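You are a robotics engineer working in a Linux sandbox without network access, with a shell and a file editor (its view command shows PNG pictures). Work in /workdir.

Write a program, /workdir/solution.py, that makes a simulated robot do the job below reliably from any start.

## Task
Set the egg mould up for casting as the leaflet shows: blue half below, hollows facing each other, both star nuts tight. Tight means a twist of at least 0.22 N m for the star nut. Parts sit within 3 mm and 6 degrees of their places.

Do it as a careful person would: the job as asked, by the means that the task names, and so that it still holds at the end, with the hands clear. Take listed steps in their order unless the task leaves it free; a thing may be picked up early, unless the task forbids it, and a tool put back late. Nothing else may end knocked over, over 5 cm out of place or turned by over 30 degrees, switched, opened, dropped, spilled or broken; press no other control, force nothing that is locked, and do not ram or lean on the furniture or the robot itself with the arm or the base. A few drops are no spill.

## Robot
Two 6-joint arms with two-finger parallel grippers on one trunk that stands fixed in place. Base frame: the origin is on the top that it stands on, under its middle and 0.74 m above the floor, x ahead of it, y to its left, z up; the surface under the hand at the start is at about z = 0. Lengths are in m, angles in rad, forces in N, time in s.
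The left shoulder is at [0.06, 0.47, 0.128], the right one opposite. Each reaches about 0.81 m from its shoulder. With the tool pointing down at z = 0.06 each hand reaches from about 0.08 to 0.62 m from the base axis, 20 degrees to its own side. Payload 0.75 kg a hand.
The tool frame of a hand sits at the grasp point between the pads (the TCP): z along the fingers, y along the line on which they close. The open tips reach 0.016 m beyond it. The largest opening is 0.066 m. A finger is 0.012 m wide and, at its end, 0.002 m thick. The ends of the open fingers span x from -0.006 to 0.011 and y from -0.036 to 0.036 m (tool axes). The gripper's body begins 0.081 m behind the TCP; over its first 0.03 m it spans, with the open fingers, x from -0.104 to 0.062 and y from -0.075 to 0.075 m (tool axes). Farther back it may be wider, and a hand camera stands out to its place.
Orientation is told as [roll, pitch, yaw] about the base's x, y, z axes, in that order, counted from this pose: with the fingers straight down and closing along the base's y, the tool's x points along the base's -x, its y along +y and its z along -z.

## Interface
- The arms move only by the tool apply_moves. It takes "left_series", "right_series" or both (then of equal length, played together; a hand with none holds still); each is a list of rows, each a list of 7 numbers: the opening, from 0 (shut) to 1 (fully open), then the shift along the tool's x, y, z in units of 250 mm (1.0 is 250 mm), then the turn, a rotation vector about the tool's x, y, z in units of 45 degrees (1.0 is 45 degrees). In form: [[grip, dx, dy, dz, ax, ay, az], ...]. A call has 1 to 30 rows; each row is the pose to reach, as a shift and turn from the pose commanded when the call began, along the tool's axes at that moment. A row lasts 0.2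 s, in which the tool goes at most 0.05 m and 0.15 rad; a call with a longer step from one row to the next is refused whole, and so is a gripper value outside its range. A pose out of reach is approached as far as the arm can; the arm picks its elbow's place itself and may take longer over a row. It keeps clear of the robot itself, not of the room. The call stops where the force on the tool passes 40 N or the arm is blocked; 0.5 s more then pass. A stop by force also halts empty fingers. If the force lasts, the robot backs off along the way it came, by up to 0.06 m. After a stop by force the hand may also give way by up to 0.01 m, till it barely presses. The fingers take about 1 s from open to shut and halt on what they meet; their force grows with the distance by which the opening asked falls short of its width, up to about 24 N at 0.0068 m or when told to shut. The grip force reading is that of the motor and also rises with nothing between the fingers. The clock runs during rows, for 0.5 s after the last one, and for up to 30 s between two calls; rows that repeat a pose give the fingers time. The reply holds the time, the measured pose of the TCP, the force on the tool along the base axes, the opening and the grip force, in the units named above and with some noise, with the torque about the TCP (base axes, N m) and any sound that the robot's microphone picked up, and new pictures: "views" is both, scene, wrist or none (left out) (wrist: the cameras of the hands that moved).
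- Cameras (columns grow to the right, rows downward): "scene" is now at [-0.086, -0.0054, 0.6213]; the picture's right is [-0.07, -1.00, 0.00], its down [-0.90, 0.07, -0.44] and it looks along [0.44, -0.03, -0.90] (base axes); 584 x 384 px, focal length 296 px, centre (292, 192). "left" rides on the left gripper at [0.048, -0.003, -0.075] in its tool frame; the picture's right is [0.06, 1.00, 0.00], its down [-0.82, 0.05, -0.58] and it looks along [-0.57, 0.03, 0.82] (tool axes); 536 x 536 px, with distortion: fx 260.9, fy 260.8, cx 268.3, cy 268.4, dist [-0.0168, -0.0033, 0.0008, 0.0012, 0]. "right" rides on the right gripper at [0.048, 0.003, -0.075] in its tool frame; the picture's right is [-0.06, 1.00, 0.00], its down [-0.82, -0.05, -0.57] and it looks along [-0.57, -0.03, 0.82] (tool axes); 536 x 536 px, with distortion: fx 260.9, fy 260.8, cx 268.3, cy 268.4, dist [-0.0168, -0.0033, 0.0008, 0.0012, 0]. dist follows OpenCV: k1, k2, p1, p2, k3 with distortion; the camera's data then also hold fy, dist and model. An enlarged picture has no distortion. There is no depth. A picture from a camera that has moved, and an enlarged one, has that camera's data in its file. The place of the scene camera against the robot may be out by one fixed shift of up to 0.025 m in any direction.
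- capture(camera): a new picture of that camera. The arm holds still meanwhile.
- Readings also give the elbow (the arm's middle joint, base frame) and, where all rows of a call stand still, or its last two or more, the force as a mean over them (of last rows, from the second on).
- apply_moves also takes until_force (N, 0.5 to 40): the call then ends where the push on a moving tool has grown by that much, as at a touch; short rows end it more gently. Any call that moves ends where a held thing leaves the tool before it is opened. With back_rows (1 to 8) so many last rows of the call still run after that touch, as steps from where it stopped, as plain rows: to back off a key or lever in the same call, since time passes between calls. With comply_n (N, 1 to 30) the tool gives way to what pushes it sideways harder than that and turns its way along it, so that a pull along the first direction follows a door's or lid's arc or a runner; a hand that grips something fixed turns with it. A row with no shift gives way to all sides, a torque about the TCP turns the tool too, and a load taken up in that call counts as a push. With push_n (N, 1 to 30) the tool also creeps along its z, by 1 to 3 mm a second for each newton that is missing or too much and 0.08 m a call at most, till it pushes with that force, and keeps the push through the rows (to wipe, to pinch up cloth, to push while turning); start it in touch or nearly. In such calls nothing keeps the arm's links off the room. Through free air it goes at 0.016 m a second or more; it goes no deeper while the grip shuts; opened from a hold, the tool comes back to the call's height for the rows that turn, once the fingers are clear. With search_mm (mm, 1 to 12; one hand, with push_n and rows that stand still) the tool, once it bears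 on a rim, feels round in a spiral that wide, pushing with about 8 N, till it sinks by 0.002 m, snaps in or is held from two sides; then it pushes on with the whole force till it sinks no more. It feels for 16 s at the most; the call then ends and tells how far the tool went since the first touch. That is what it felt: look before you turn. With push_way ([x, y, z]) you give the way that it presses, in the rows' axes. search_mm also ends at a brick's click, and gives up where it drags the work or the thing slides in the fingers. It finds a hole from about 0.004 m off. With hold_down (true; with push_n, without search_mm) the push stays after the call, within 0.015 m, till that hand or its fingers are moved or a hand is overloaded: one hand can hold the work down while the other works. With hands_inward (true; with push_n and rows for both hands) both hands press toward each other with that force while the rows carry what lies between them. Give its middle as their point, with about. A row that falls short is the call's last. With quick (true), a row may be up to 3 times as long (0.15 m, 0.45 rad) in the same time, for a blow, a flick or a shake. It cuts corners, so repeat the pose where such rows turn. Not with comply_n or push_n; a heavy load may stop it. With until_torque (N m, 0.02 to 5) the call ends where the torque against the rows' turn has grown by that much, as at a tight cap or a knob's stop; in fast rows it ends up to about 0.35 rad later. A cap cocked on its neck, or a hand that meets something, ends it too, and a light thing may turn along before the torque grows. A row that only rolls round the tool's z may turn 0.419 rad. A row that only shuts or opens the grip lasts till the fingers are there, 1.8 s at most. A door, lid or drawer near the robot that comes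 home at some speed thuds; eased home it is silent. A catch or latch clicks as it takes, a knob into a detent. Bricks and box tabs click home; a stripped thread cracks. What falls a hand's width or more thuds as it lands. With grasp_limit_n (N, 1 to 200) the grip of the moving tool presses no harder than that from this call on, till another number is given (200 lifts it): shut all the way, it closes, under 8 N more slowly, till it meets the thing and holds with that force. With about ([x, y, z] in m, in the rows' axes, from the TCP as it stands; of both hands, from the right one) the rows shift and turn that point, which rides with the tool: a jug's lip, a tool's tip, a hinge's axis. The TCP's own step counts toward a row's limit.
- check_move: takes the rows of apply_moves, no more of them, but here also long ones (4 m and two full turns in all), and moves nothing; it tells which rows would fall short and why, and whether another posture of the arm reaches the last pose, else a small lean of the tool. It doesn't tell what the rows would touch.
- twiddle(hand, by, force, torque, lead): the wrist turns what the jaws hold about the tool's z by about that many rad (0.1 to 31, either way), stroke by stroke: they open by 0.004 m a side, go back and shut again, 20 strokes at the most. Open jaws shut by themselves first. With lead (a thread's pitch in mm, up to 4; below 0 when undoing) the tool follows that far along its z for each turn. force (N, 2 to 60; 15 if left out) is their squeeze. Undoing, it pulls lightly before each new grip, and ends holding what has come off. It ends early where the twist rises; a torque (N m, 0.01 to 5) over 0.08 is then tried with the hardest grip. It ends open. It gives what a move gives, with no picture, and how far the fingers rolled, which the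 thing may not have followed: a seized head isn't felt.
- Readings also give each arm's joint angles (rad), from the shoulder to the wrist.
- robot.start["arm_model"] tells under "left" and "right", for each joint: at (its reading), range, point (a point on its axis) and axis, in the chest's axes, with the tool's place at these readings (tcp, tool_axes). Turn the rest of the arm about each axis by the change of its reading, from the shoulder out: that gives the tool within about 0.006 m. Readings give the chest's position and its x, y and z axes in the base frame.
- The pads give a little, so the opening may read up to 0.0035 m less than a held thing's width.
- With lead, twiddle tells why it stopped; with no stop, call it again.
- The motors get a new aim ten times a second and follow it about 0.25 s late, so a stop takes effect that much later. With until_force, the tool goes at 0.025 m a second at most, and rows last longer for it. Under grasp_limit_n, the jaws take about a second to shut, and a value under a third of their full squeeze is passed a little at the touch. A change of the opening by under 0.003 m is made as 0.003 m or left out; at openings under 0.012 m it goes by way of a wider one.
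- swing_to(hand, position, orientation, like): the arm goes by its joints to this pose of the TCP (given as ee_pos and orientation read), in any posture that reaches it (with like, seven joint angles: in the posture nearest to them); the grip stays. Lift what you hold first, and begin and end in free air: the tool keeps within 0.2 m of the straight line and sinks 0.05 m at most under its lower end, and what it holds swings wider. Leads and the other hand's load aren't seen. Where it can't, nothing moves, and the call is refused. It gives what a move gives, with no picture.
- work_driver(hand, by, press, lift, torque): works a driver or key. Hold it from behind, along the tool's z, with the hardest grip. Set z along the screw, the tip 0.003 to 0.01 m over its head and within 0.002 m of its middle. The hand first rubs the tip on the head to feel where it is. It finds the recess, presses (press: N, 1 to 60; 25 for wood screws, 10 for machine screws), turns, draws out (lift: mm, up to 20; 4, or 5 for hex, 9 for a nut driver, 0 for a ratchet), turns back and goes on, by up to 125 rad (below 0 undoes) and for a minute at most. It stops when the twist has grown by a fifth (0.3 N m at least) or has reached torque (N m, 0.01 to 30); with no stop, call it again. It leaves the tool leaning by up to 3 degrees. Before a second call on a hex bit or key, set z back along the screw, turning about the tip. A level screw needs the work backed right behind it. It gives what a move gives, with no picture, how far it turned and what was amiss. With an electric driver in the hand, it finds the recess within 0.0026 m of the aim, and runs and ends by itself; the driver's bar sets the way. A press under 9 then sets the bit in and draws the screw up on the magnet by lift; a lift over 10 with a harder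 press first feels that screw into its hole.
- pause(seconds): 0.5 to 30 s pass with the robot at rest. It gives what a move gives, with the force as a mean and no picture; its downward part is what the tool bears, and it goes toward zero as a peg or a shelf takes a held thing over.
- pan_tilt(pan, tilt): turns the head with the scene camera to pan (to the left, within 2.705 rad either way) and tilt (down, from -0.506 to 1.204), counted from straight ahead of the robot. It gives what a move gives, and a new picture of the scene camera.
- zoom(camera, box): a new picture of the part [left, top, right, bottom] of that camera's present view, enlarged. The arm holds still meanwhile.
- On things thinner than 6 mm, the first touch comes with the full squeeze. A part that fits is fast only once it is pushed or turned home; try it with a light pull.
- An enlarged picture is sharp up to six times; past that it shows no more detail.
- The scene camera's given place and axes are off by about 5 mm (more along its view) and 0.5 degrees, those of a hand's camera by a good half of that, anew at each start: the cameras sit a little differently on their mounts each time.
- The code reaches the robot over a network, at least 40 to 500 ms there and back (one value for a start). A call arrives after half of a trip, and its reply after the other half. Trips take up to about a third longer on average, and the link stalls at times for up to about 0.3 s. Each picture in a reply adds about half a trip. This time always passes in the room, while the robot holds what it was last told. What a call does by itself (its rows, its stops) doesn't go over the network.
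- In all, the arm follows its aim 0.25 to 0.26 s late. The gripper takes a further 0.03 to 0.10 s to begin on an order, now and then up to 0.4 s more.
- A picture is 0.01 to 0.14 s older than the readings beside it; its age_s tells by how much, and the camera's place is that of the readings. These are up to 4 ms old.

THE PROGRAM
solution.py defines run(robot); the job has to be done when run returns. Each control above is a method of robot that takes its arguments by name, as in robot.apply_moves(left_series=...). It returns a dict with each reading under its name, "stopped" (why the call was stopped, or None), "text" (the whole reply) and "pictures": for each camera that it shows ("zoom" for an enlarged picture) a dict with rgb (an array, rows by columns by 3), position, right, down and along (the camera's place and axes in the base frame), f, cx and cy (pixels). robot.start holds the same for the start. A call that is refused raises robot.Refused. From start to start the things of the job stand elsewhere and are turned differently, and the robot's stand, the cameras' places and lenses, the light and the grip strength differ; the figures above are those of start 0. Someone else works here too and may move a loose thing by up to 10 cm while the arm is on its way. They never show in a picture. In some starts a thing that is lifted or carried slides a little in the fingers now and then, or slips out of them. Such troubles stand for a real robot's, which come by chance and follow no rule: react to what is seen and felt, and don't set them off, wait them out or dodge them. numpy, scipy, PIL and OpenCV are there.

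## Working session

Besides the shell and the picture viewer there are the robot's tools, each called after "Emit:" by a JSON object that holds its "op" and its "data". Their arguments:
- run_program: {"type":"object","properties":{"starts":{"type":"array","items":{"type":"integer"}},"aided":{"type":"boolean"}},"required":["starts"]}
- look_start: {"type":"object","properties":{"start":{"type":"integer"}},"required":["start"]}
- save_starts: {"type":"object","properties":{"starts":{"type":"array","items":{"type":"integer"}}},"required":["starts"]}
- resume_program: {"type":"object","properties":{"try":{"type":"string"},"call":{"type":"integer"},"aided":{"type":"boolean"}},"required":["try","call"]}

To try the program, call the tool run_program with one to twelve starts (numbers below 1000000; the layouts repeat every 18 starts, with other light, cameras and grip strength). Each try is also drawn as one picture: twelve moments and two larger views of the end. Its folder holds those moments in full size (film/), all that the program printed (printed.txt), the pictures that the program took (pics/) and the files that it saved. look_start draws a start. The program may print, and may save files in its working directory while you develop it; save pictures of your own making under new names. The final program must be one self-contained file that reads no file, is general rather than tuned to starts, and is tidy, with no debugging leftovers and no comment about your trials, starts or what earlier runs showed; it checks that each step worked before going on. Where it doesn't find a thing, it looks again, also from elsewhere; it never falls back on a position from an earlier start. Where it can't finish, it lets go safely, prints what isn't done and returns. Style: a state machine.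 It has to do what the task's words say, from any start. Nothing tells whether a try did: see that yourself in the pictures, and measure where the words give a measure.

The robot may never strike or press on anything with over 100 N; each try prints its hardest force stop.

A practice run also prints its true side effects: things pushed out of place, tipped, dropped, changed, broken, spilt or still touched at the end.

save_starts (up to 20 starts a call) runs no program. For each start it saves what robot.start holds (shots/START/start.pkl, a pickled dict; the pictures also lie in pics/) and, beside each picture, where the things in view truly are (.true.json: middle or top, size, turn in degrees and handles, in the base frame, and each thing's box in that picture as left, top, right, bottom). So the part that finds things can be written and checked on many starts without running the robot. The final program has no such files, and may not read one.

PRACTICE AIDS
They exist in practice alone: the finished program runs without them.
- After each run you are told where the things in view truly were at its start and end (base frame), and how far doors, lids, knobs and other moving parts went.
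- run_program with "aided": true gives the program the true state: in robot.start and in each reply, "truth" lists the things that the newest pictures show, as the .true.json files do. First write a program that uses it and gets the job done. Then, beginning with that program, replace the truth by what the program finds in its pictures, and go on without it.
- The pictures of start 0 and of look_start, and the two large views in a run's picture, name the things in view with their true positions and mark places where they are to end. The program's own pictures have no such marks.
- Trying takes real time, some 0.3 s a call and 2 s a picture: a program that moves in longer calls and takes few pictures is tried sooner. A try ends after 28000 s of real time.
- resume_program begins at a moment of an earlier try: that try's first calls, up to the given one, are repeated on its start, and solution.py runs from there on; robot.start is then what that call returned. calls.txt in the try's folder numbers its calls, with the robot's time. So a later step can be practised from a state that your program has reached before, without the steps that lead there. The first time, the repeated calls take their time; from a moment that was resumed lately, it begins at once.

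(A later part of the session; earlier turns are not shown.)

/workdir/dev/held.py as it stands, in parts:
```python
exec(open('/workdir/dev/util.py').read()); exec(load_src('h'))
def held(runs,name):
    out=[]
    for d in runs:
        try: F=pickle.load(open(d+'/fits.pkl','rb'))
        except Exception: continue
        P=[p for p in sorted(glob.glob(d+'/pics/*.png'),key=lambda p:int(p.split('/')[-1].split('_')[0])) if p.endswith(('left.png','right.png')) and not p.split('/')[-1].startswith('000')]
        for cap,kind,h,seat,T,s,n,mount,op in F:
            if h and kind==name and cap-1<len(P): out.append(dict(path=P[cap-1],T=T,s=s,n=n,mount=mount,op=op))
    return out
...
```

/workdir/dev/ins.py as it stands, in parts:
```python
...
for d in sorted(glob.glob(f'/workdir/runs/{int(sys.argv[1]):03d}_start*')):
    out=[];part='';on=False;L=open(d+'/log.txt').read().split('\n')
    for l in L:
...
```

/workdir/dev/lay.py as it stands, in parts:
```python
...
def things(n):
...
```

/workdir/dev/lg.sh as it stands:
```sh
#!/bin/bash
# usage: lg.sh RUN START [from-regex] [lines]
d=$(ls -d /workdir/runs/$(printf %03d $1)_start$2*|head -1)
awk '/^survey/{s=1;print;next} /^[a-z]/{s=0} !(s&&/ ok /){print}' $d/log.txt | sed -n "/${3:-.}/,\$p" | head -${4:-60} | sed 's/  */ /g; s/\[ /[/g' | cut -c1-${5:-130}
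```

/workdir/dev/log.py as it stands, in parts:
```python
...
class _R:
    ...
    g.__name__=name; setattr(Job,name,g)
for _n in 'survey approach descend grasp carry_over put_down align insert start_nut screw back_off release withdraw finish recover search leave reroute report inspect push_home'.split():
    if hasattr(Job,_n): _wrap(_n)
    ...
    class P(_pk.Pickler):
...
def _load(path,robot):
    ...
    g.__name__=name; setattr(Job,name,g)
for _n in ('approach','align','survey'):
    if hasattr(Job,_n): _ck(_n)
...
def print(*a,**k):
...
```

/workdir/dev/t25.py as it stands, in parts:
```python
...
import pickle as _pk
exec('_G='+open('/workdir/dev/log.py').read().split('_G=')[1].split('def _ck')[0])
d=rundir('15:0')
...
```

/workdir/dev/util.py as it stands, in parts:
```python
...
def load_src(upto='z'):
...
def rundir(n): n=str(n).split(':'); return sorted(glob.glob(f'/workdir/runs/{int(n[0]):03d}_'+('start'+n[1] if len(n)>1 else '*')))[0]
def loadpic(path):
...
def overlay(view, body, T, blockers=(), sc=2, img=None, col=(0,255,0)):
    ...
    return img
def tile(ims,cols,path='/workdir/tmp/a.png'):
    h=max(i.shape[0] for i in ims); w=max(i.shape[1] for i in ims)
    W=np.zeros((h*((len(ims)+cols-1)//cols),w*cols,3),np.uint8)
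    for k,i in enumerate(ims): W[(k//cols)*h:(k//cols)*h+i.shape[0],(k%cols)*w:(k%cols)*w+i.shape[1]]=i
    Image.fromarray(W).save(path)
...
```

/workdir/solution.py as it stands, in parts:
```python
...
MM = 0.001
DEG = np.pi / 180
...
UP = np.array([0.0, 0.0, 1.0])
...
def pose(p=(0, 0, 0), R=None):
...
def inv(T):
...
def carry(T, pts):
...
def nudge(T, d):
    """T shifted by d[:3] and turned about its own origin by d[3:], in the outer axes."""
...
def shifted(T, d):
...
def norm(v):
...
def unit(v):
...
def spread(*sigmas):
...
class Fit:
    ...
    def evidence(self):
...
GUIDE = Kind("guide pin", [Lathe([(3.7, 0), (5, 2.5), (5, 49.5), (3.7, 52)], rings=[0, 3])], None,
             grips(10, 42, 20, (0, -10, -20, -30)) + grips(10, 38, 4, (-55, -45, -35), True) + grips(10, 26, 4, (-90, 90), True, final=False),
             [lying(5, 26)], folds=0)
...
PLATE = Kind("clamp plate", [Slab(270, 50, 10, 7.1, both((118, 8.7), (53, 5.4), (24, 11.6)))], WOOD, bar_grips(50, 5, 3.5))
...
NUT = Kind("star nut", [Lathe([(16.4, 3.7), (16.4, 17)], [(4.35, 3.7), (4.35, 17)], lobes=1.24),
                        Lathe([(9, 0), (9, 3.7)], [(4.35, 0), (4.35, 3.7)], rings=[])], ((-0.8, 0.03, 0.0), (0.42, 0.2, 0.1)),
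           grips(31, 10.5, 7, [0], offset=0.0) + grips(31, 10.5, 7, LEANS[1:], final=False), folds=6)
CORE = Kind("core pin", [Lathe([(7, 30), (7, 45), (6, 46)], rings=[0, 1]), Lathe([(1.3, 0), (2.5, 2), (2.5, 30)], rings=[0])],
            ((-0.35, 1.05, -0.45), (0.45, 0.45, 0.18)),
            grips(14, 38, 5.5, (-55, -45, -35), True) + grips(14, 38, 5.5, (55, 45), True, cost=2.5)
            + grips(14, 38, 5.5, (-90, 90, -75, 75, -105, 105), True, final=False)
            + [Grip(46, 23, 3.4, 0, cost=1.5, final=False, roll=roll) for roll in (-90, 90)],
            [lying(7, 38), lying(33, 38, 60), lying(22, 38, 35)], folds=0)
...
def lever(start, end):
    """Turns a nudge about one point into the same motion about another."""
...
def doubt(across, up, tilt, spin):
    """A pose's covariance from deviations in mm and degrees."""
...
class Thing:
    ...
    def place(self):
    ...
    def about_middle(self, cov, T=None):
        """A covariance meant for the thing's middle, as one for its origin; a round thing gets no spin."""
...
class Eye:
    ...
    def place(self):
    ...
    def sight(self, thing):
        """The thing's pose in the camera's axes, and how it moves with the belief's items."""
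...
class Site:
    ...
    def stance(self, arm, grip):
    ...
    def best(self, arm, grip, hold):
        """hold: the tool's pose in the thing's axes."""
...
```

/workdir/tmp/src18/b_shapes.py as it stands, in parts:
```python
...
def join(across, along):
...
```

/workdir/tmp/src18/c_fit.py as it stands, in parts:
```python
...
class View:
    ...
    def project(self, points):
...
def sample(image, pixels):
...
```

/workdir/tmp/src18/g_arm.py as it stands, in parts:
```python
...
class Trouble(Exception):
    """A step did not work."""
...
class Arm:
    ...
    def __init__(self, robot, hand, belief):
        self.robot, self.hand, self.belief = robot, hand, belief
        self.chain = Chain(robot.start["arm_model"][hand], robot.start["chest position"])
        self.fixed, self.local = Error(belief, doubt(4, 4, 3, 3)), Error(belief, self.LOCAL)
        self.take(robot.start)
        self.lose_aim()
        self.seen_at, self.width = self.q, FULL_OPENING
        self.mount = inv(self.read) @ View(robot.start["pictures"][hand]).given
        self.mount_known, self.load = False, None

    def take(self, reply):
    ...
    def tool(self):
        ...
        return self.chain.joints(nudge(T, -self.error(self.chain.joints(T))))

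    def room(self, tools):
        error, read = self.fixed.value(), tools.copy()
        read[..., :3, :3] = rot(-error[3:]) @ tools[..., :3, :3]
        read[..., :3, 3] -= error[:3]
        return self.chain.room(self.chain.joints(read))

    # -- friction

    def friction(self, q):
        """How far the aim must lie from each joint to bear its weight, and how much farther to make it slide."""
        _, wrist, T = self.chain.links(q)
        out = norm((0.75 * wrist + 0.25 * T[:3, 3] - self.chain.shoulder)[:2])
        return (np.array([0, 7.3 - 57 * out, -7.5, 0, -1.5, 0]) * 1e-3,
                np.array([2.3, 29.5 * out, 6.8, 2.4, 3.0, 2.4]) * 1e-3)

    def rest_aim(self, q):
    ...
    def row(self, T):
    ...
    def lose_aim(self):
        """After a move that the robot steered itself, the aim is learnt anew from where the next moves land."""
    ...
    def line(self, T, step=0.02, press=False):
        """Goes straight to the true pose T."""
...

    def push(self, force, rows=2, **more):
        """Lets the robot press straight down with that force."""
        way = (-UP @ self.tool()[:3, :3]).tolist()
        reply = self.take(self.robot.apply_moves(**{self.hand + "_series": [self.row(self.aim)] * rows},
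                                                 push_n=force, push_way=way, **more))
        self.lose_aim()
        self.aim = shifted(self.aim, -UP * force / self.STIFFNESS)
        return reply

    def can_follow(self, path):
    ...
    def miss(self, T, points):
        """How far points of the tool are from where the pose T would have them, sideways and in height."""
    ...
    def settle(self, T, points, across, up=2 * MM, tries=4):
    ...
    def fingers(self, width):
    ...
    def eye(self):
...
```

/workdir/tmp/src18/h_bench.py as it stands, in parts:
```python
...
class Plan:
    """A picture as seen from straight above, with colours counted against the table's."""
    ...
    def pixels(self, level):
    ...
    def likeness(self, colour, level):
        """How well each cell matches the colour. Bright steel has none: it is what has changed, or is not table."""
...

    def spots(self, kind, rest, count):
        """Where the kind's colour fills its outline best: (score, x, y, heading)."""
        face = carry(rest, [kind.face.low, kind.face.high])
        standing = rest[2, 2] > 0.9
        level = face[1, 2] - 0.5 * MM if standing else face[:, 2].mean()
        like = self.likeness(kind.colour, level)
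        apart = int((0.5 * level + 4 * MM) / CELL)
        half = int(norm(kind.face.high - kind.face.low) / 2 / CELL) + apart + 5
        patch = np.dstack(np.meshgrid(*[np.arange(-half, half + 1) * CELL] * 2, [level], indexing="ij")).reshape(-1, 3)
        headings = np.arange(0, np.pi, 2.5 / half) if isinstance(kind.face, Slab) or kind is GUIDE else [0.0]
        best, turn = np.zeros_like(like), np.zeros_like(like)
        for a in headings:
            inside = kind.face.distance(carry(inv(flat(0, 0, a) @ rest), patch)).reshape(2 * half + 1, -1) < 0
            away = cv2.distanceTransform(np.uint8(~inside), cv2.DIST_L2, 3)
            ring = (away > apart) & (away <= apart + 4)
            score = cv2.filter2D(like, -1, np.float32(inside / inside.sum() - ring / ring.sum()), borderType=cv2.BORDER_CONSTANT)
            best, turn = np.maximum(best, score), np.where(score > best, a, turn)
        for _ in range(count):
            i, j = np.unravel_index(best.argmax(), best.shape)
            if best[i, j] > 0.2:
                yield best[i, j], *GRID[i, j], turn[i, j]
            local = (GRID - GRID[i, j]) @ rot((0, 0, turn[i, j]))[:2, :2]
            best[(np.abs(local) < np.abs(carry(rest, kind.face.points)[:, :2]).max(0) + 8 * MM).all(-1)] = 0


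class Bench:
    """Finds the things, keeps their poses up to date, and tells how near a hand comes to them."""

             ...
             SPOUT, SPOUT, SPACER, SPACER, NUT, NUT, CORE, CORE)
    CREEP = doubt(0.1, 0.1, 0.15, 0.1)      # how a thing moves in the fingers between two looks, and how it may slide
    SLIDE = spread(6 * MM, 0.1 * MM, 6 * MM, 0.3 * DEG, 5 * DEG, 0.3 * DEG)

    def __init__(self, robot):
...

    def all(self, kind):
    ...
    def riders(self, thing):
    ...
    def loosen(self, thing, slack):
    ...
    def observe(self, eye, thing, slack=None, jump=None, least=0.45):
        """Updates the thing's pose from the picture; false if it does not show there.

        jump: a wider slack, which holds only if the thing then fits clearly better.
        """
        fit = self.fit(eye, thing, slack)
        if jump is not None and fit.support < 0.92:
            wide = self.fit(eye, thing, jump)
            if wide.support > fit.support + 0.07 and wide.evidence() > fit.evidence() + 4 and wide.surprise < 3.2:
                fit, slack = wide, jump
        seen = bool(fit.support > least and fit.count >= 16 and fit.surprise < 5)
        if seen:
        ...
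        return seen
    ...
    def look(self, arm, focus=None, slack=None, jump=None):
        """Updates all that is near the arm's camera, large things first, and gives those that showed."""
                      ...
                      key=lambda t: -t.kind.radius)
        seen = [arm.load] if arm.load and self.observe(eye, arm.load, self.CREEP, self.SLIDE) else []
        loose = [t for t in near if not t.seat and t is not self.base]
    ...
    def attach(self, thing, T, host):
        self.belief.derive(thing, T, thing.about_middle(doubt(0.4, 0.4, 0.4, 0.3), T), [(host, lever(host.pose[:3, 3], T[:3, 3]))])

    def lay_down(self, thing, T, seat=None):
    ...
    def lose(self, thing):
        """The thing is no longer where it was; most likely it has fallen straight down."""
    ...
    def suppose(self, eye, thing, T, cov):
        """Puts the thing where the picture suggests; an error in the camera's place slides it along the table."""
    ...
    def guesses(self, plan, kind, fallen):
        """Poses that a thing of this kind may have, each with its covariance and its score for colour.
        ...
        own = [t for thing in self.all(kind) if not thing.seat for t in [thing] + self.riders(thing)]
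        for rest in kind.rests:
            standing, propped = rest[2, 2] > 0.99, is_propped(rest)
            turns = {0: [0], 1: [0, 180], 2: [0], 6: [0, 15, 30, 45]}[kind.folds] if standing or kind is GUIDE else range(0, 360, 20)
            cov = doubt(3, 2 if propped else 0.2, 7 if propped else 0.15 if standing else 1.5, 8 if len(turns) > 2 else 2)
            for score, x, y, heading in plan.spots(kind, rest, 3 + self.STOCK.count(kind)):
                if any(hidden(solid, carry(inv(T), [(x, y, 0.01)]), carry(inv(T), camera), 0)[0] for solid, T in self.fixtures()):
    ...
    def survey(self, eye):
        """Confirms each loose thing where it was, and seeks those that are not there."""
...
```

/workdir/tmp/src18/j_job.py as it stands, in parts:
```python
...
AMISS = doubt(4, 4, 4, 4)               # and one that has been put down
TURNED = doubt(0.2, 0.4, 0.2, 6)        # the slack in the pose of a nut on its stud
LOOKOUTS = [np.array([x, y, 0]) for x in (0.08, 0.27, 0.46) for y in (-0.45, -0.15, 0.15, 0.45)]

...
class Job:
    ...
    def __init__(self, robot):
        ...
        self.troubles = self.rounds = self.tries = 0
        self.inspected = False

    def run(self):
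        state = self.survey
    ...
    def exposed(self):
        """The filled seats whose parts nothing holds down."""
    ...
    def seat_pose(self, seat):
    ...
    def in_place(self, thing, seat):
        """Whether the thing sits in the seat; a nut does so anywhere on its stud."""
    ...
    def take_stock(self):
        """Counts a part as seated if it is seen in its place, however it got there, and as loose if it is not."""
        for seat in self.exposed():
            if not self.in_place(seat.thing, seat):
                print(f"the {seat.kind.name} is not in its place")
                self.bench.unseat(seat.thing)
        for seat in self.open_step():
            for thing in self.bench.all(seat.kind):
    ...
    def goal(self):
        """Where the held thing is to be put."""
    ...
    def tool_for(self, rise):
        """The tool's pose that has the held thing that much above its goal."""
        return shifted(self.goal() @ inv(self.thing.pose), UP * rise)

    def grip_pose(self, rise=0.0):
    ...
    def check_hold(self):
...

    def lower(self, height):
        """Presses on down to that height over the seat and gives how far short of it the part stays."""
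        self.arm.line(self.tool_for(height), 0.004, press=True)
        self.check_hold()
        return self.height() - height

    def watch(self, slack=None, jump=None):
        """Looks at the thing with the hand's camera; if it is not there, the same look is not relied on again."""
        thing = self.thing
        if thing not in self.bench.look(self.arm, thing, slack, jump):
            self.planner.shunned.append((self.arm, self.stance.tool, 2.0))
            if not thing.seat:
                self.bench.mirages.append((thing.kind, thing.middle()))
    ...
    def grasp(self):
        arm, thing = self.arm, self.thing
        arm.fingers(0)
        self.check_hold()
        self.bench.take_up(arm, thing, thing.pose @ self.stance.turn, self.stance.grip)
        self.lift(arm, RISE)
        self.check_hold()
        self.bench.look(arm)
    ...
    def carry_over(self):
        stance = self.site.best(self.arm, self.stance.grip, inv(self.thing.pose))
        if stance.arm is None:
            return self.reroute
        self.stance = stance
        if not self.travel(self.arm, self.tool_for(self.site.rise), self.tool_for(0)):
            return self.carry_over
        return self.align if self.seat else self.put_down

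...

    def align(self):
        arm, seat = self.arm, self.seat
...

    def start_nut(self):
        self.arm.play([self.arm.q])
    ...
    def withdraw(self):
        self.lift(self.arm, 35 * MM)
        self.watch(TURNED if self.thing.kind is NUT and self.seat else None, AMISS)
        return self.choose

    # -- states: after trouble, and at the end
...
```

```bash
cd /workdir && dev/lg.sh 18 120 "^align #28" 50 140; dev/lg.sh 18 120 "^insert #162" 14 200
```

```text
align #281 t470
 v73 held clamp plate ok s0.86 n155 u0.2 [0.1 0.0 -0.1][-0.1 0.0 0.0]
 v73 base ok s0.99 n32 u0.4 [0.0 0.2 0.2][0.1 0.0 0.1]
 line [1.1 -0.5 -7.2][0.1 0.0 0.3] left [0.6 0.0 1.9][0.3 -0.1 0.1]
 line [0.6 0.0 1.9][0.3 -0.1 0.1] left [-0.4 -0.7 0.4][-0.1 0.0 -0.0]
 line [-0.4 -0.7 0.4][-0.1 0.0 -0.0] left [0.3 0.4 0.6][-0.0 -0.1 -0.0]
 v74 held clamp plate ok s0.86 n155 u0.2 [0.0 -0.0 0.0][-0.0 -0.0 -0.0]
 v74 base ok s0.99 n31 u0.2 [-0.1 -0.0 0.0][-0.0 0.0 -0.1]
 line [0.1 0.4 -4.5][-0.0 -0.2 -0.1] left [-0.9 -0.0 -0.2][-0.1 0.0 0.3]
 line [-0.9 -0.0 -0.2][-0.1 0.0 0.3] left [0.3 1.3 0.6][0.1 -0.1 0.0]
 line [0.3 1.3 0.6][0.1 -0.1 0.0] left [-0.3 0.3 -0.5][0.1 -0.2 0.0]
 v75 held clamp plate ok s0.87 n155 u0.0 [0.0 0.0 0.0][0.0 -0.0 0.0]
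 v75 base ok s0.99 n31 u0.8 [-0.5 -0.3 -0.2][-0.1 0.0 -0.0]
 line [-0.9 -0.1 -1.6][0.1 -0.1 0.0] left [-0.0 0.0 0.4][0.1 0.0 0.1]
 v76 held clamp plate ok s0.86 n155 u0.0 [0.0 -0.0 0.0][0.0 -0.0 -0.0]
 v76 base ok s0.99 n32 u0.8 [0.4 0.3 0.2][0.1 -0.0 -0.0]
 line [0.6 0.1 0.8][0.1 0.1 0.1] left [-0.3 -1.5 0.5][-0.1 0.2 -0.0]
 line [-0.3 -1.5 0.5][-0.1 0.2 -0.0] left [-0.1 -0.5 1.1][-0.0 0.1 -0.1]
 v77 held clamp plate ok s0.86 n155 u0.1 [-0.0 -0.0 0.0][-0.0 -0.0 -0.0]
 v77 base ok s0.99 n32 u0.3 [0.2 0.0 -0.0][0.0 -0.0 0.1]
insert #295 t488
 line [0.0 -0.3 -11.1][0.0 0.0 -0.1] left [0.0 0.5 -0.2][0.1 -0.2 -0.1] press
 height 26.5
push_home #296 t491
 line [0.0 0.5 -16.4][0.1 -0.2 -0.1] left [-0.2 0.4 0.2][0.1 -0.3 -0.1] press
 height 9.9
 line [-0.2 0.4 -16.6][0.1 -0.3 -0.1] left [0.0 0.2 -6.8][-0.2 0.0 -0.1] press
 height 0.2
release #298 t495
 fingers 64 -> 63.9 moved [0.4 -0.2 0.0][-0.1 -0.1 -0.0]
withdraw #300 t497
 line [0.0 0.0 35.0][0.0 0.0 0.0] left [-1.1 -0.8 -1.5][-0.4 0.3 -0.1]
 v78 base ok s0.94 n112 u1.3 [0.6 0.7 -0.4][0.2 0.0 0.0]
 JUMP from s0.67
 v78 clamp plate ok s0.76 n157 u0.9 [0.3 -0.9 3.4][-1.3 -0.5 0.2]
 v78 jacket ok s0.89 n65 u1.1 [0.1 0.2 0.3][-0.3 -0.0 0.1]
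 v78 jacket ok s0.90 n32 u0.9 [0.4 -0.0 -0.2][0.0 0.0 0.1]
 v78 pink half ok s0.71 n23 u1.3 [-0.6 -0.3 0.0][0.1 -0.1 -0.1]
 PRINT the clamp plate is not in its place
approach #302 t499 right clamp plate seat lean 1 [324.1 -111.6 72.1]
 v79 base ok s0.91 n114 u2.2 [-1.4 -1.1 0.0][-0.4 0.1 -0.1]
 v79 clamp plate ok s0.66 n160 u1.6 [-0.4 -1.0 1.9][-0.4 0.3 0.1]
 v79 jacket ok s0.88 n67 u1.3 [0.2 -0.2 0.5][-0.3 0.0 0.0]
 v79 jacket ok s0.84 n34 u1.1 [0.5 -0.1 -0.3][-0.0 0.0 0.0]
 v79 pink half ok s0.65 n25 u1.4 [-0.2 -0.8 0.1][0.1 -0.0 -0.1]
descend #305 t502
 line [-1.0 -0.7 -20.6][-0.4 0.4 0.3] left [-0.0 -0.4 -0.5][-0.2 -0.1 -0.3]
 v80 base ok s0.91 n114 u1.6 [0.8 1.0 0.2][0.2 -0.1 -0.0]
 v80 clamp plate ok s0.75 n157 u1.4 [0.2 0.5 -1.0][0.2 0.2 -0.1]
 v80 jacket ok s0.91 n63 u1.0 [0.1 -0.0 0.3][-0.2 -0.0 0.0]
insert #162 t278
 line [-0.0 -0.4 -11.4][-0.1 0.0 -0.1] left [0.9 -0.7 -0.2][-0.2 0.2 -0.4] press
 height 36.6
push_home #163 t279
 line [0.9 -0.7 -21.4][-0.2 0.2 -0.4] left [0.8 -1.5 -8.2][-0.4 0.1 -0.1] press
 height 23.7
 PUSH {'push_n': 12} {'_contact_force': [-1.3, -1.1, 12.1], '_moment': [-0.49, 0.23, 0.01], '_opening': 0.0564}
 STOPPED apply_moves stopped in row 9 (right hand): the force on the tool passed its limit at 43 N (the readings are from after the stop); the commanded pose is now the measured one
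 EXC Trouble('the right arm was stopped: stopped in row 9 (right hand): the force on the tool passed its limit at 43 N (the readings are from after the stop); the commanded pose is now the measured on
 PRINT push_home: the right arm was stopped: stopped in row 9 (right hand): the force on the tool passed its limit at 43 N (the readings are from after the stop); the commanded pose is now the measure
recover #166 t286
 fingers 0 -> 56.4 moved [-0.1 0.2 0.4][0.1 0.1 0.1]
 line [0.0 0.0 55.0][0.0 0.0 0.0] left [-0.5 -0.8 2.1][0.2 -0.2 -0.1]
survey #168 t290
```

```bash
cd /workdir && python3 - <<'E'
p='src/h_bench.py'; s=open(p).read()
def rep(a,b,cnt=1):
    global s
    assert s.count(a)==cnt,(a,s.count(a)); s=s.replace(a,b)
rep('''    CREEP = doubt(0.1, 0.1, 0.15, 0.1)      # how a thing moves in the fingers between two looks, and how it may slide
    SLIDE = spread(6 * MM, 0.1 * MM, 6 * MM, 0.3 * DEG, 5 * DEG, 0.3 * DEG)
''','''    CREEP = doubt(0.1, 0.1, 0.15, 0.1)      # how a thing moves in the fingers between two looks
''')
rep('''        jump: a wider slack, which holds only if the thing then fits clearly better.
        """
        fit = self.fit(eye, thing, slack)
        if jump is not None and fit.support < 0.92:
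            wide = self.fit(eye, thing, jump)
            if wide.support > fit.support + 0.07 and wide.evidence() > fit.evidence() + 4 and wide.surprise < 3.2:
                fit, slack = wide, jump
''','''        jump: a wider slack, which holds only if the thing then fits clearly better or the narrow one is overstrained.
        """
        fit = self.fit(eye, thing, slack)
        if jump is not None and (fit.support < 0.9 or fit.surprise > 3):
            wide = self.fit(eye, thing, jump)
            clearer = wide.support > fit.support + 0.1 and wide.evidence() > fit.evidence() + 4
            if wide.surprise < 3.2 and (clearer or fit.surprise > 3 and wide.support > fit.support - 0.03):
                fit, slack = wide, jump
''')
rep('''self.observe(eye, arm.load, self.CREEP, self.SLIDE)''','''self.observe(eye, arm.load, self.CREEP, arm.slide())''')
rep('''thing.about_middle(doubt(0.4, 0.4, 0.4, 0.3), T), [(host''','''thing.about_middle(doubt(0.55, 0.4, 0.4, 0.35), T), [(host''')
open(p,'w').write(s)

p='src/g_arm.py'; s=open(p).read()
rep('''    # -- friction
''','''    def slide(self):
        """How a held thing may slide in the fingers, in the tool's axes: mostly the way its weight pulls."""
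        cov = spread(1.5 * MM, 0.1 * MM, 1.5 * MM, 0.3 * DEG, 5 * DEG, 0.3 * DEG)
        down = self.tool()[2, :3] * (1, 0, 1) * 6 * MM
        cov[:3, :3] += np.outer(down, down)
        return cov

    # -- friction
''')
rep('''    def push(self, force, rows=2, **more):
        """Lets the robot press straight down with that force."""
        way = (-UP @ self.tool()[:3, :3]).tolist()
        reply = self.take(self.robot.apply_moves(**{self.hand + "_series": [self.row(self.aim)] * rows},
                                                 push_n=force, push_way=way, **more))
        self.lose_aim()
        self.aim = shifted(self.aim, -UP * force / self.STIFFNESS)
        return reply
''','''    def feel_in(self, force=10):
        """Lets the robot press straight down and feel round till what it holds sinks in."""
        way = (-UP @ self.tool()[:3, :3]).tolist()
        self.take(self.robot.apply_moves(**{self.hand + "_series": [self.row(self.aim)] * 2},
                                         push_n=force, push_way=way, search_mm=4))
        self.lose_aim()
        self.aim = shifted(self.aim, -UP * force / self.STIFFNESS)
''')
open(p,'w').write(s)

p='src/j_job.py'; s=open(p).read()
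rep('''LOOKOUTS =''','''SETTLED = doubt(0.3, 0.1, 0.1, 0.1)     # in that of a part that others have been put on
LEANING = lever(-UP * GUIDE.height / 2, 0) @ doubt(0.3, 0.1, 2, 0) @ lever(-UP * GUIDE.height / 2, 0).T
PROBES = np.array([0, 1.8, -1.8, 3.6, -3.6]) * MM      # where a core pin is tried, along the camera's line of sight
LOOKOUTS =''')
rep('''        self.inspected = False

    def run''','''        self.inspected, self.aside = False, np.zeros(3)

    def run''')
rep('''        return shifted(self.goal() @ inv(self.thing.pose), UP * rise)
''','''        T = self.goal()
        if self.seat and self.thing.kind.soft:
            T = nudge(T, self.pin_lean() * np.clip(rise / self.seat.depth, 0, 1))
        return shifted(T @ inv(self.thing.pose), UP * rise + self.aside)

    def pin_lean(self):
        """The nudge that takes a mould half from over its seat to over the tops of the guide pins."""
        pins, top = self.steps[0], UP * GUIDE.height
        a, b = (carry(seat.thing.pose, top) - carry(self.seat_pose(seat), top) for seat in pins)
        return np.r_[(a + b)[:2] / 2, 0, 0, 0, (b - a) @ self.bench.base.pose[:3, 1] / norm(pins[1].offset - pins[0].offset)]
''')
rep('''    def lower(self, height):
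        """Presses on down to that height over the seat and gives how far short of it the part stays."""
        self.arm.line(self.tool_for(height), 0.004, press=True)
        self.check_hold()
        return self.height() - height
''','''    def sink(self, height, limit, feel=True):
        """Presses the part down towards that height over its seat; true if it gets below the limit."""
        self.arm.line(self.tool_for(height), 0.004, press=True)
        self.check_hold()
        if self.height() > limit and feel:
            self.arm.feel_in()
            self.check_hold()
            self.bench.loosen(self.bench.base, doubt(1, 0, 0, 0.5))
        return self.height() <= limit
''')
rep('''        """Looks at the thing with the hand's camera; if it is not there, the same look is not relied on again."""
        thing = self.thing
        if thing not in self.bench.look(self.arm, thing, slack, jump):
            self.planner.shunned.append((self.arm, self.stance.tool, 2.0))
''','''        """Looks at the thing with the hand's camera; it has to be there."""
        thing = self.thing
        if thing not in self.bench.look(self.arm, thing, slack, jump):
''')
rep('''        for seat in self.exposed():
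            if not bench.observe(eye, seat.thing, None, AMISS, least=0.35):
                print(f"the {seat.kind.name} is not to be seen in its place")
                bench.lose(seat.thing)
''','''        exposed = self.exposed()
        for thing in bench.riders(bench.base):
            slack = LEANING if thing.kind is GUIDE else SETTLED
            if thing.seat not in exposed:
                bench.observe(eye, thing, slack)
                continue
            if thing.kind is not NUT and not self.in_place(thing, thing.seat):      # judged afresh by this camera
                bench.lay_down(thing, self.seat_pose(thing.seat), thing.seat)
            if not bench.observe(eye, thing, slack, AMISS, least=0.35):
                print(f"the {thing.kind.name} is not to be seen in its place")
                bench.lose(thing)
''')
rep('''        stance = self.site.best(self.arm, self.stance.grip, inv(self.thing.pose))
        if stance.arm is None:
            return self.reroute
        self.stance = stance
''','''        stance = self.site.best(self.arm, self.stance.grip, inv(self.thing.pose))
        if stance.arm is None:
            return self.reroute
        self.stance, self.aside = stance, np.zeros(3)
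''')
rep('''return self.align if self.seat else self.put_down''','''return self.sight if self.seat else self.put_down''')
a=s.index('    def align(self):'); b=s.index('    def start_nut(self):')
s=s[:a]+'''    def sight(self):
        """Finds the base with the hand's camera; where the held thing hides it, from a little to either side."""
        base = self.bench.base
        for aside in (-40, 40) if self.thing.kind is PLATE else (0, -40, 40):
            if aside:
                self.arm.line(shifted(self.tool_for(self.site.rise), base.pose[:3, 1] * np.sign(base.pose[0, 1]) * aside * MM))
            self.check_hold()
            if any(thing.seat or thing is base for thing in self.bench.look(self.arm)):
                return self.align
        raise Trouble("the base is not in sight")

    def align(self):
        arm, seat = self.arm, self.seat
        for rise in (10 * MM, 5 * MM, 4 * MM, 4 * MM, 4 * MM):
            T, feet = self.tool_for(seat.depth + rise), carry(self.thing.pose, self.thing.kind.feet)
            sideways, height = arm.miss(T, feet)
            if rise < 5 * MM and sideways < 0.6 * seat.play and height < 2.5 * MM:
                break
            arm.line(T)
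            arm.settle(T, feet, 0.6 * seat.play, 2 * MM, 3)
            self.check_hold()
            self.bench.look(arm)
        return self.insert

    def insert(self):
        """Presses the part a little way in. A core pin would swing in the fingers if it had to feel for its hole."""
        seat = self.seat
        self.tries += 1
        if not self.sink(seat.depth - 8 * MM, seat.depth - 4.5 * MM, feel=seat.kind is not CORE):
            return self.back_off
        return self.start_nut if seat.kind is NUT else self.push_home

    def push_home(self):
        """Presses on, and at last past the seat; a part that seems to follow that far has given in the fingers."""
        if self.height() > 13 * MM:
            height = max(self.height() - 16 * MM, 3 * MM)
            return self.push_home if self.sink(height, height + 5 * MM) else self.back_off
        return self.release if self.sink(-7 * MM, 3 * MM) and self.height() > -5.5 * MM else self.back_off

    def back_off(self):
        arm, kind = self.arm, self.thing.kind
        arm.line(self.tool_for(self.site.rise), 0.01)
        if self.tries >= len(PROBES):
            raise Trouble(f"the {kind.name} does not go in")
        if kind is CORE:
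            self.aside = unit((self.thing.place() - arm.tool() @ arm.mount)[:3, 3] * (1, 1, 0)) * PROBES[self.tries]
        return self.inspect if kind.soft else self.sight

'''+s[b:]
rep('''        self.watch(TURNED if self.thing.kind is NUT and self.seat else None, AMISS)
        return self.choose
''','''        turning = self.seat and self.thing.kind is NUT
        self.watch(TURNED if turning else None, AMISS)
        return self.inspect if self.seat and not turning else self.choose
''')
rep('''        arm, thing = self.arm, self.thing
        if arm and arm.load:
            arm.fingers(0)
''','''        arm, thing = self.arm, self.thing
        if self.stance and self.stance.arm:
            self.planner.shunned.append((self.stance.arm, self.stance.tool, 1.5))
        if arm and arm.load:
            arm.fingers(0)
''')
open(p,'w').write(s)
p='dev/log.py'; s=open(p).read()
rep("put_down align insert","put_down sight align insert")
rep("for _n in ('approach','align','survey'):","for _n in ('approach','sight','survey','inspect'):")
open(p,'w').write(s)
E
dev/mk.sh dev/log.py; python3 -c "
exec(open('/workdir/solution.py').read().split('# ======== dev')[0]); print(np.sqrt(np.diag(LEANING)), LEANING[0,4], LEANING[1,3])"
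cat > dev/rp.py <<'E'
# offline replay of head pictures: helpers
import os; os.chdir('/workdir/tmp')
exec(open('/workdir/dev/util.py').read()); exec(load_src()); exec(open('/workdir/dev/log.py').read())
def LOG(*a):
    if VERB: _bi.print(*[re.sub(r'  +',' ',str(x)).replace('[ ','[') for x in a])
import re; VERB=True; print=_bi.print
class Replay:
    class Refused(Exception): pass
    def __init__(s,d,first): s.d=d; s.P=[p for p in sorted(glob.glob(d+'/pics/*.png'),key=lambda p:int(p.split('/')[-1].split('_')[0])) if int(p.split('/')[-1].split('_')[0])>=first]
    def nxt(s,name):
        while not s.P[0].endswith(name+'.png'): s.P.pop(0)
        s.last=s.P.pop(0); return {'pictures':{name:loadpic(s.last)}}
    def pan_tilt(s,**k): return s.nxt('scene')
    def zoom(s,**k): return s.nxt('zoom')
    def capture(s,camera): return s.nxt(camera)
def picno(d,call):
    """first picture number at or after a call: counted through calls.txt"""
    L=open(d+'/log.txt').read().split('\n')
    return None
def load(run,start,call,first):
    d=rundir(f'{run}:{start}'); r=Replay(d,first); job=_load(f'{d}/ck{call}.pkl',r); job.park=lambda *a:None; return job
E
head -14 runs/018_start120/calls.txt; grep -n "^survey" runs/018_start120/log.txt | tr '\n' ' '; ls runs/018_start120/pics | grep scene.png | sort -n | tr '\n' ' '
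```

```text
2078 solution.py
[0.00095587 0.00095587 0.0001     0.03490659 0.03490659 0.        ] 3.168021165781769e-05 -3.168021165781769e-05
1 4.7 s apply_moves
2 6.6 s apply_moves
3 8.0 s pan_tilt
4 8.3 s zoom
5 8.7 s zoom
6 9.0 s zoom
7 9.3 s zoom
8 9.7 s zoom
9 10.1 s zoom
10 38.6 s check_move
11 41.4 s apply_moves
12 41.6 s capture
13 44.0 s apply_moves
14 44.2 s capture
1:survey #0 t0 310:survey #168 t290 399:survey #226 t381 1329:survey #683 t1623 1422:survey #720 t1675 1539:survey #764 t1751 1660:survey #807 t1818 1775:survey #852 t1890 1901:survey #901 t1971 2038:survey #950 t2053 2149:survey #993 t2114 2258:survey #1032 t2177 2369:survey #1075 t2244 2483:survey #1117 t2312 2609:survey #1168 t2388 2709:survey #1209 t2448 2830:survey #1260 t2526 2847:survey #1274 t2549 2858:survey #1285 t2560 2920:survey #1313 t2602 3004:survey #1356 t2664 3114:survey #1404 t2743 3221:survey #1447 t2812 000_scene.png 004_scene.png 200_scene.png 207_scene.png 262_scene.png 269_scene.png 742_scene.png 749_scene.png 779_scene.png 786_scene.png 819_scene.png 822_scene.png 829_scene.png 862_scene.png 865_scene.png 872_scene.png 907_scene.png 910_scene.png 917_scene.png 956_scene.png 959_scene.png 966_scene.png 1005_scene.png 1008_scene.png 1015_scene.png 1048_scene.png 1051_scene.png 1058_scene.png 1087_scene.png 1090_scene.png 1097_scene.png 1130_scene.png 1133_scene.png 1140_scene.png 1172_scene.png 1175_scene.png 1182_scene.png 1223_scene.png 1226_scene.png 1233_scene.png 1264_scene.png 1267_scene.png 1274_scene.png 1315_scene.png 1318_scene.png 1325_scene.png 1333_scene.png 1340_scene.png 1343_scene.png 1350_scene.png 1372_scene.png 1379_scene.png 1415_scene.png 1422_scene.png 1459_scene.png 1462_scene.png 1469_scene.png 1502_scene.png 1505_scene.png 1512_scene.png 1572_scene.png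 
```

```bash
cd /workdir && grep -n "LOCATE\|PRINT\|^approach\|^survey\|^search" runs/018_start120/log.txt | awk -F: '$1>1290 && $1<1700' | sed 's/  */ /g' | cut -c1-120; cat > dev/t31.py <<'E'
exec(open('/workdir/dev/rp.py').read())
run,start,call,first=map(int,sys.argv[1:5])
job=load(run,start,call,first); b=job.bench
for k in job.__dict__, : k.setdefault('aside',np.zeros(3))
t0=time.time(); VERB=False
_sp=Plan.spots
def sp(s,kind,rest,*a):
    r=list(_sp(s,kind,rest,*a)); print('  spots',kind.name,f'{rest[2,2]:.2f}',' '.join(f'{x[0]:.2f}@{x[1]*1e3:.0f},{x[2]*1e3:.0f}' for x in r)); return r
Plan.spots=sp
_l2=Bench.locate
def l2(s,eye,t,g):
    global VERB; VERB=True; r=_l2(s,eye,t,g); VERB=False; return r
Bench.locate=l2
job.survey(); print('time',time.time()-t0)
E
python3 dev/t31.py 18 120 720 779
```

```text
1322:approach #679 t1616 right spout seat lean 0 [ 480.4 -254.5 25.0]
1326: PRINT approach: the spout is not where it was
1329:survey #683 t1623
1334: LOCATE spout False 0.35 of 40 at [ 480.4 -254.5 25.0] tilt 0
1338:approach #694 t1635 right spout seat lean 0 [ 189.6 -217.8 25.0]
1421:search #720 t1675
1422:survey #720 t1675
1427: LOCATE spout True 0.62 of 60 at [ 328.2 -134.3 71.2] tilt 1
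1432:approach #731 t1688 right spout seat lean 1 [ 328.3 -134.4 71.2]
1536: PRINT the spout is not to be seen in its place
1538:search #764 t1751
1539:survey #764 t1751
1544: LOCATE spout True 0.64 of 61 at [329.7 -85.4 69.0] tilt 2
1549:approach #774 t1762 right spout seat lean 2 [329.8 -85.4 69.1]
1658: PRINT the spout is not to be seen in its place
1659:search #807 t1818
1660:survey #807 t1818
1665: LOCATE spout True 0.59 of 59 at [ 328.0 -134.4 71.3] tilt 1
1670:approach #817 t1828 right spout seat lean 1 [ 328.0 -134.4 71.3]Traceback (most recent call last):
  File "/workdir/dev/t31.py", line 14, in <module>
    job.survey(); print('time',time.time()-t0)
    ~~~~~~~~~~^^
  File "<string>", line 119, in g
  File "<string>", line 97, in _save
AttributeError: Can't get local object 'load.<locals>.<lambda>'
```

```bash
cd /workdir && echo '_save=lambda job:None' >> dev/rp.py && python3 dev/t31.py 18 120 720 779 && python3 - <<'E'
exec(open('/workdir/dev/util.py').read())
d=rundir('18:120')
ims=[cv2.imread(f'{d}/v{k:03d}.jpg')[...,::-1] for k in (1,204)]
print([i.shape for i in ims])
tile([i[130:520,900:1400] for i in ims],2)
E
```

```text
  spots spout 1.00 0.78@358,-144 0.31@468,-242 0.25@384,-146 0.24@358,-170 0.22@332,-148
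  spots spout 0.31 0.59@390,-148 0.30@500,-256
  spots spout 1.00 0.78@358,-144 0.31@468,-242 0.25@384,-146 0.24@358,-170 0.22@332,-148
  spots spout 0.31 0.59@390,-148 0.30@500,-256
 v1 spout ok s0.93 n33 u1.3 [-4.0 0.7 8.0][0.3 1.0 0.0]
 LOCATE spout True 0.62 of 60 at [328.2 -134.3 71.2] tilt 1
time 4.407787084579468
[(691, 1557, 3), (707, 1557, 3)]
```

View /workdir/tmp/a.png

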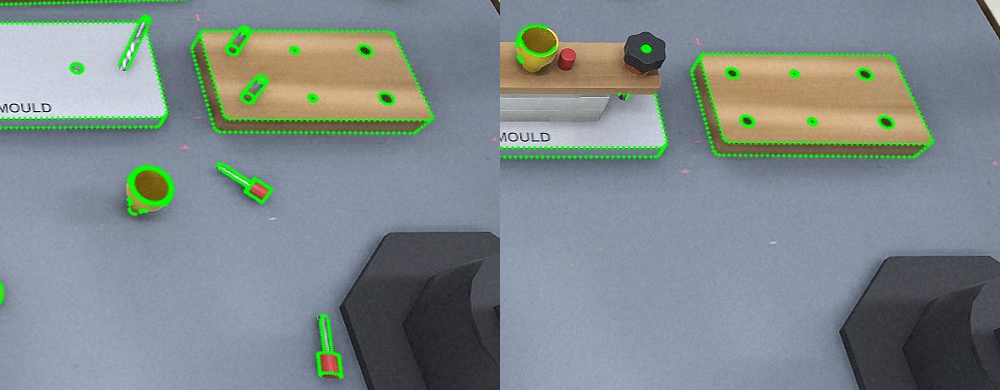

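```bash
cd /workdir && python3 - <<'E'
p='src/h_bench.py'; s=open(p).read()
def rep(a,b,cnt=1):
    global s
    assert s.count(a)==cnt,(a,s.count(a)); s=s.replace(a,b)
rep('''    def spots(self, kind, rest, count):
        """Where the kind's colour fills its outline best: (score, x, y, heading)."""
''','''    def covered(self, things, level):
        """The cells in which the picture shows one of the things."""
        view = self.eye.view
        mask = np.zeros(view.size[::-1], np.uint8)
        for thing in things:
            outline = view.project(carry(self.eye.sight(thing)[0], thing.kind.points))
            cv2.fillConvexPoly(mask, cv2.convexHull(outline.astype(np.int32)), 1)
        return sample(cv2.dilate(mask, np.ones((7, 7))), self.pixels(level)) > 0

    def spots(self, kind, rest, count, known):
        """Where the kind's colour fills its outline best, leaving out the known things: (score, x, y, heading)."""
''')
rep('''        like = self.likeness(kind.colour, level)
''','''        like = self.likeness(kind.colour, level) * ~self.covered(known, level)
''')
rep('''plan.spots(kind, rest, 3 + self.STOCK.count(kind)):''','''plan.spots(kind, rest, 3 + self.STOCK.count(kind), known):''')
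rep('''        for rest in kind.rests:
            standing, propped''','''        known = [t for t in self.things if t.found and not t.arm and (t.kind is kind or not isinstance(t.kind.face, Slab))]
        for rest in kind.rests:
            standing, propped''')
open(p,'w').write(s)
E
python3 dev/t31.py 18 120 720 779 && python3 - <<'E'
exec(open('/workdir/dev/util.py').read())
d=rundir('18:120')
ims=[cv2.imread(f'{d}/v{k:03d}.jpg')[...,::-1] for k in (1,204)]+[cv2.imread('/workdir/tmp/v001.jpg')[...,::-1]]
tile([cv2.resize(i[0:200,900:1200],None,fx=1.7,fy=1.7) for i in ims],3)
E
```

```text
  spots spout 1.00 0.31@468,-242
  spots spout 0.31 0.30@500,-256
  spots spout 1.00 0.31@468,-242
  spots spout 0.31 0.30@500,-256
 LOCATE spout False 0.33 of 20 at [480.1 -254.6 25.0] tilt 0
time 1.8681485652923584
```

View /workdir/tmp/a.png

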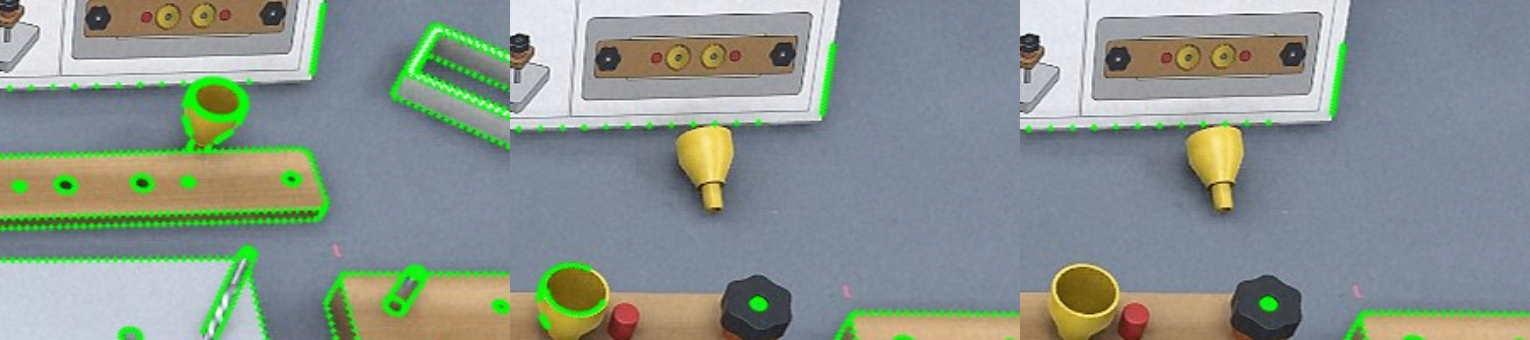

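```bash
cd /workdir && grep -n "spout" runs/018_start120/log.txt | head -12 | cut -c1-110; grep "^approach" runs/018_start120/log.txt | head -10| cut -c1-100; python3 - <<'E'
exec(open('/workdir/dev/util.py').read())
d=rundir('18:120')
ims=[cv2.resize(cv2.imread(f'{d}/v{k:03d}.jpg')[...,::-1],None,fx=.37,fy=.37,interpolation=cv2.INTER_AREA) for k in (69,70,71,72,73,78,79,83)]
tile(ims,4)
E
```

```text
12:    v1 spout ok s0.91 n104 u1.1 [ 2.9 -1.8  0.5][-0.0 -0.1  0.0]
13:    v1 spout ok s0.81 n83 u1.0 [ 2.8 -1.7  0.3][-0.1 -0.1  0.0]
53:    v6 spout ok s0.88 n102 u1.9 [-0.6  0.4  1.2][-0.1  0.5 -0.0]
60:    v7 spout ok s0.94 n88 u1.4 [-0.0 -0.0  0.6][-0.1  0.3 -0.0]
67:    v8 spout ok s0.93 n85 u0.9 [0.0 0.0 0.2][-0.1  0.2 -0.0]
316:    v48 spout ok s0.91 n100 u0.5 [ 0.3 -0.2  0.3][-0.0 -0.1  0.0]
317:    v48 spout ok s0.80 n82 u0.3 [ 0.1 -0.2 -0.0][-0.1 -0.0 -0.0]
404:    v59 spout ok s0.92 n100 u0.5 [0.1 0.0 0.2][-0.0 -0.1  0.0]
405:    v59 spout ok s0.81 n81 u0.4 [ 0.0 -0.0 -0.0][-0.1 -0.1  0.0]
474:    v69 spout ok s0.96 n63 u0.5 [ 0.3 -0.1 -0.2][-0.1  0.0  0.0]
479:    v70 spout ok s0.95 n54 u0.6 [ 0.0  0.1 -0.5][ 0.0 -0.0  0.0]
485:    v71 spout ok s0.90 n34 u1.2 [ 0.5  0.1 -0.9][ 0.1 -0.1  0.0]
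approach #9 t8 right guide pin seat lean 0 [ 339.6 -339.7   30.0]
approach #36 t77 right guide pin seat lean 1 [ 286.1 -338.4   29.9]
approach #67 t127 right blue half seat lean 20 [ 90.0 140.1  11.0]
approach #100 t174 left pink half seat lean 30 [306.8 223.4  11.0]
approach #130 t226 right jacket seat lean 0 [ 498.2 -486.5   10.5]
approach #210 t350 left jacket seat lean 30 [463.0 258.8  10.5]
approach #237 t396 left jacket seat lean 30 [461.1 261.8  10.5]
approach #265 t440 right clamp plate seat lean 0 [ 444.6 -189.1    5.1]
approach #302 t499 right clamp plate seat lean 1 [ 324.1 -111.6   72.1]
approach #329 t537 right spacer seat lean 0 [114.7 -82.4   4.5]
```

View /workdir/tmp/a.png

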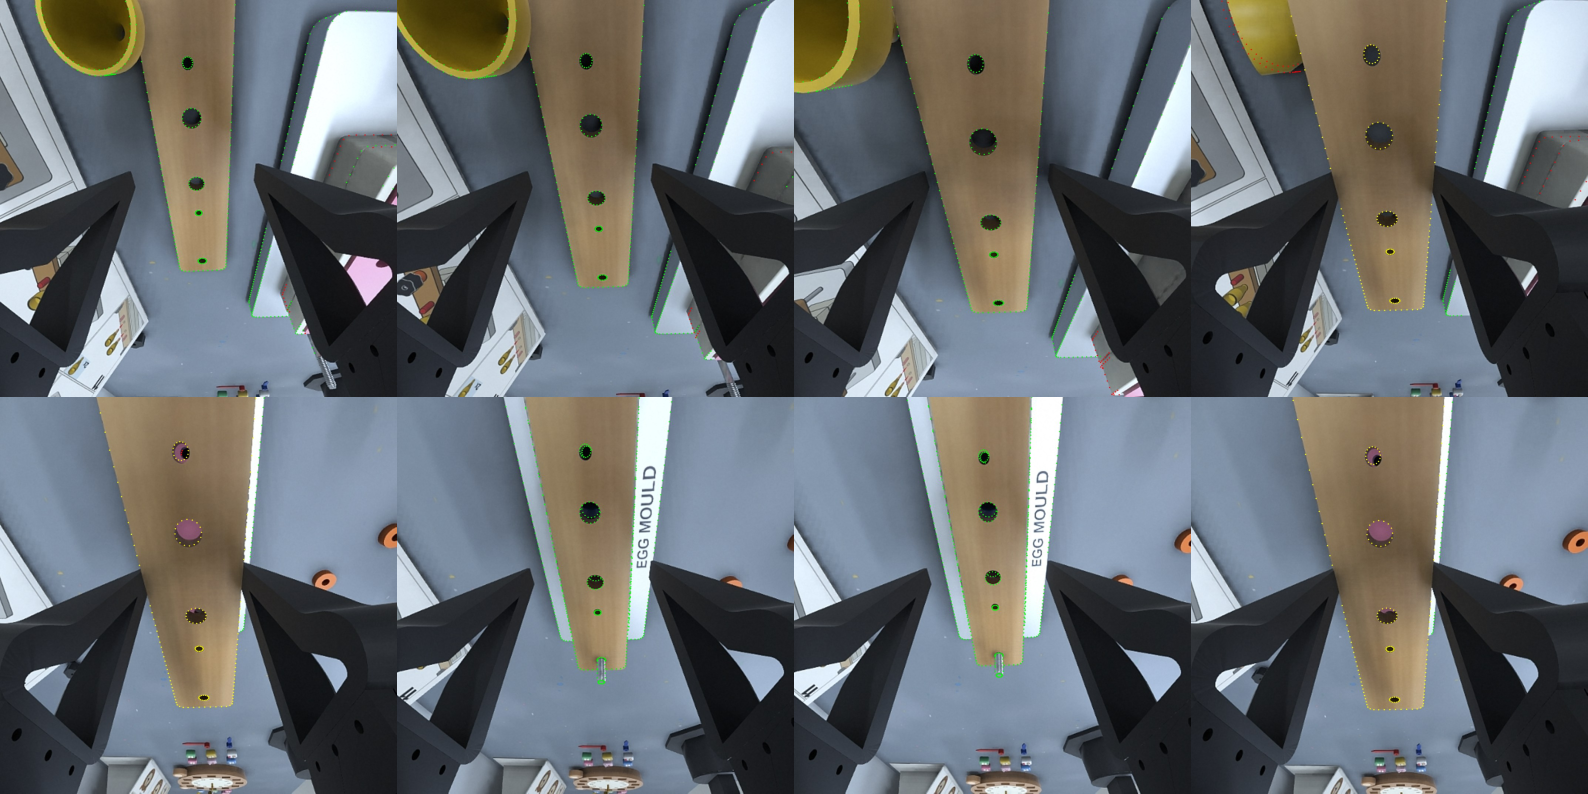

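```bash
cd /workdir && cat >> dev/t31.py <<'E'
if len(sys.argv)>5:
    kind=[k for k in Bench.STOCK if k.name.startswith(sys.argv[5])][0]
    thing=[t for t in b.all(kind) if not t.seat][-1]; thing.found=False
    plan=_S['plan']; eye=plan.eye; res=[]
    for T,cov,c in list(b.guesses(plan,kind,False))+list(b.guesses(plan,kind,True))+[(T,cov,.8) for T,cov in thing.hints]:
        b.suppose(eye,thing,T,cov); f=b.fit(eye,thing); res.append((c*f.support*f.count/(f.count+10)*(1-.02*f.surprise**2),c,f,T))
    res.sort(key=lambda r:-r[0]); ims=[]
    for sc,c,f,T in res[:4]:
        P=eye.place()@f.pose
        print(f'{sc:.2f} c{c:.2f} s{f.support:.2f} n{f.count} u{f.surprise:.1f}',carry(T,kind.middle)*1e3,'->',carry(P,kind.middle)*1e3,'axis',P[:3,2 if not kind.folds else 0].round(2).tolist())
        u=eye.view.project(carry(f.pose,kind.middle)).astype(int); r=int(max(60,kind.radius*1400)); k=max(1,200//r)
        im=overlay(eye.view,kind.body,f.pose,f.blockers,k); ims.append(cv2.resize(im[k*max(0,u[1]-r):k*(u[1]+r),k*max(0,u[0]-r):k*(u[0]+r)],(400,400)))
    tile(ims,4)
E
sed -i 's/^def sp(s,kind,rest,\*a):/def sp(s,kind,rest,*a):\n    _S["plan"]=s/' dev/t31.py; python3 dev/t31.py 18 120 720 779 spout | tail -4
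```

```text
0.47 c0.60 s0.94 n61 u1.2 [ 489.5 -256.0   12.8] -> [ 486.3 -254.0   12.5] axis [0.95, 0.04, 0.32]
0.42 c0.60 s0.93 n62 u2.6 [ 490.2 -259.6   12.8] -> [ 486.5 -254.1   12.3] axis [0.95, 0.05, 0.32]
0.42 c0.60 s0.91 n66 u2.5 [ 490.2 -252.4   12.8] -> [ 486.5 -254.1   12.2] axis [0.95, 0.04, 0.31]
0.27 c0.60 s0.53 n80 u1.5 [ 505.2 -246.9   12.8] -> [ 507.4 -243.2   12.8] axis [-0.53, -0.78, 0.33]
```

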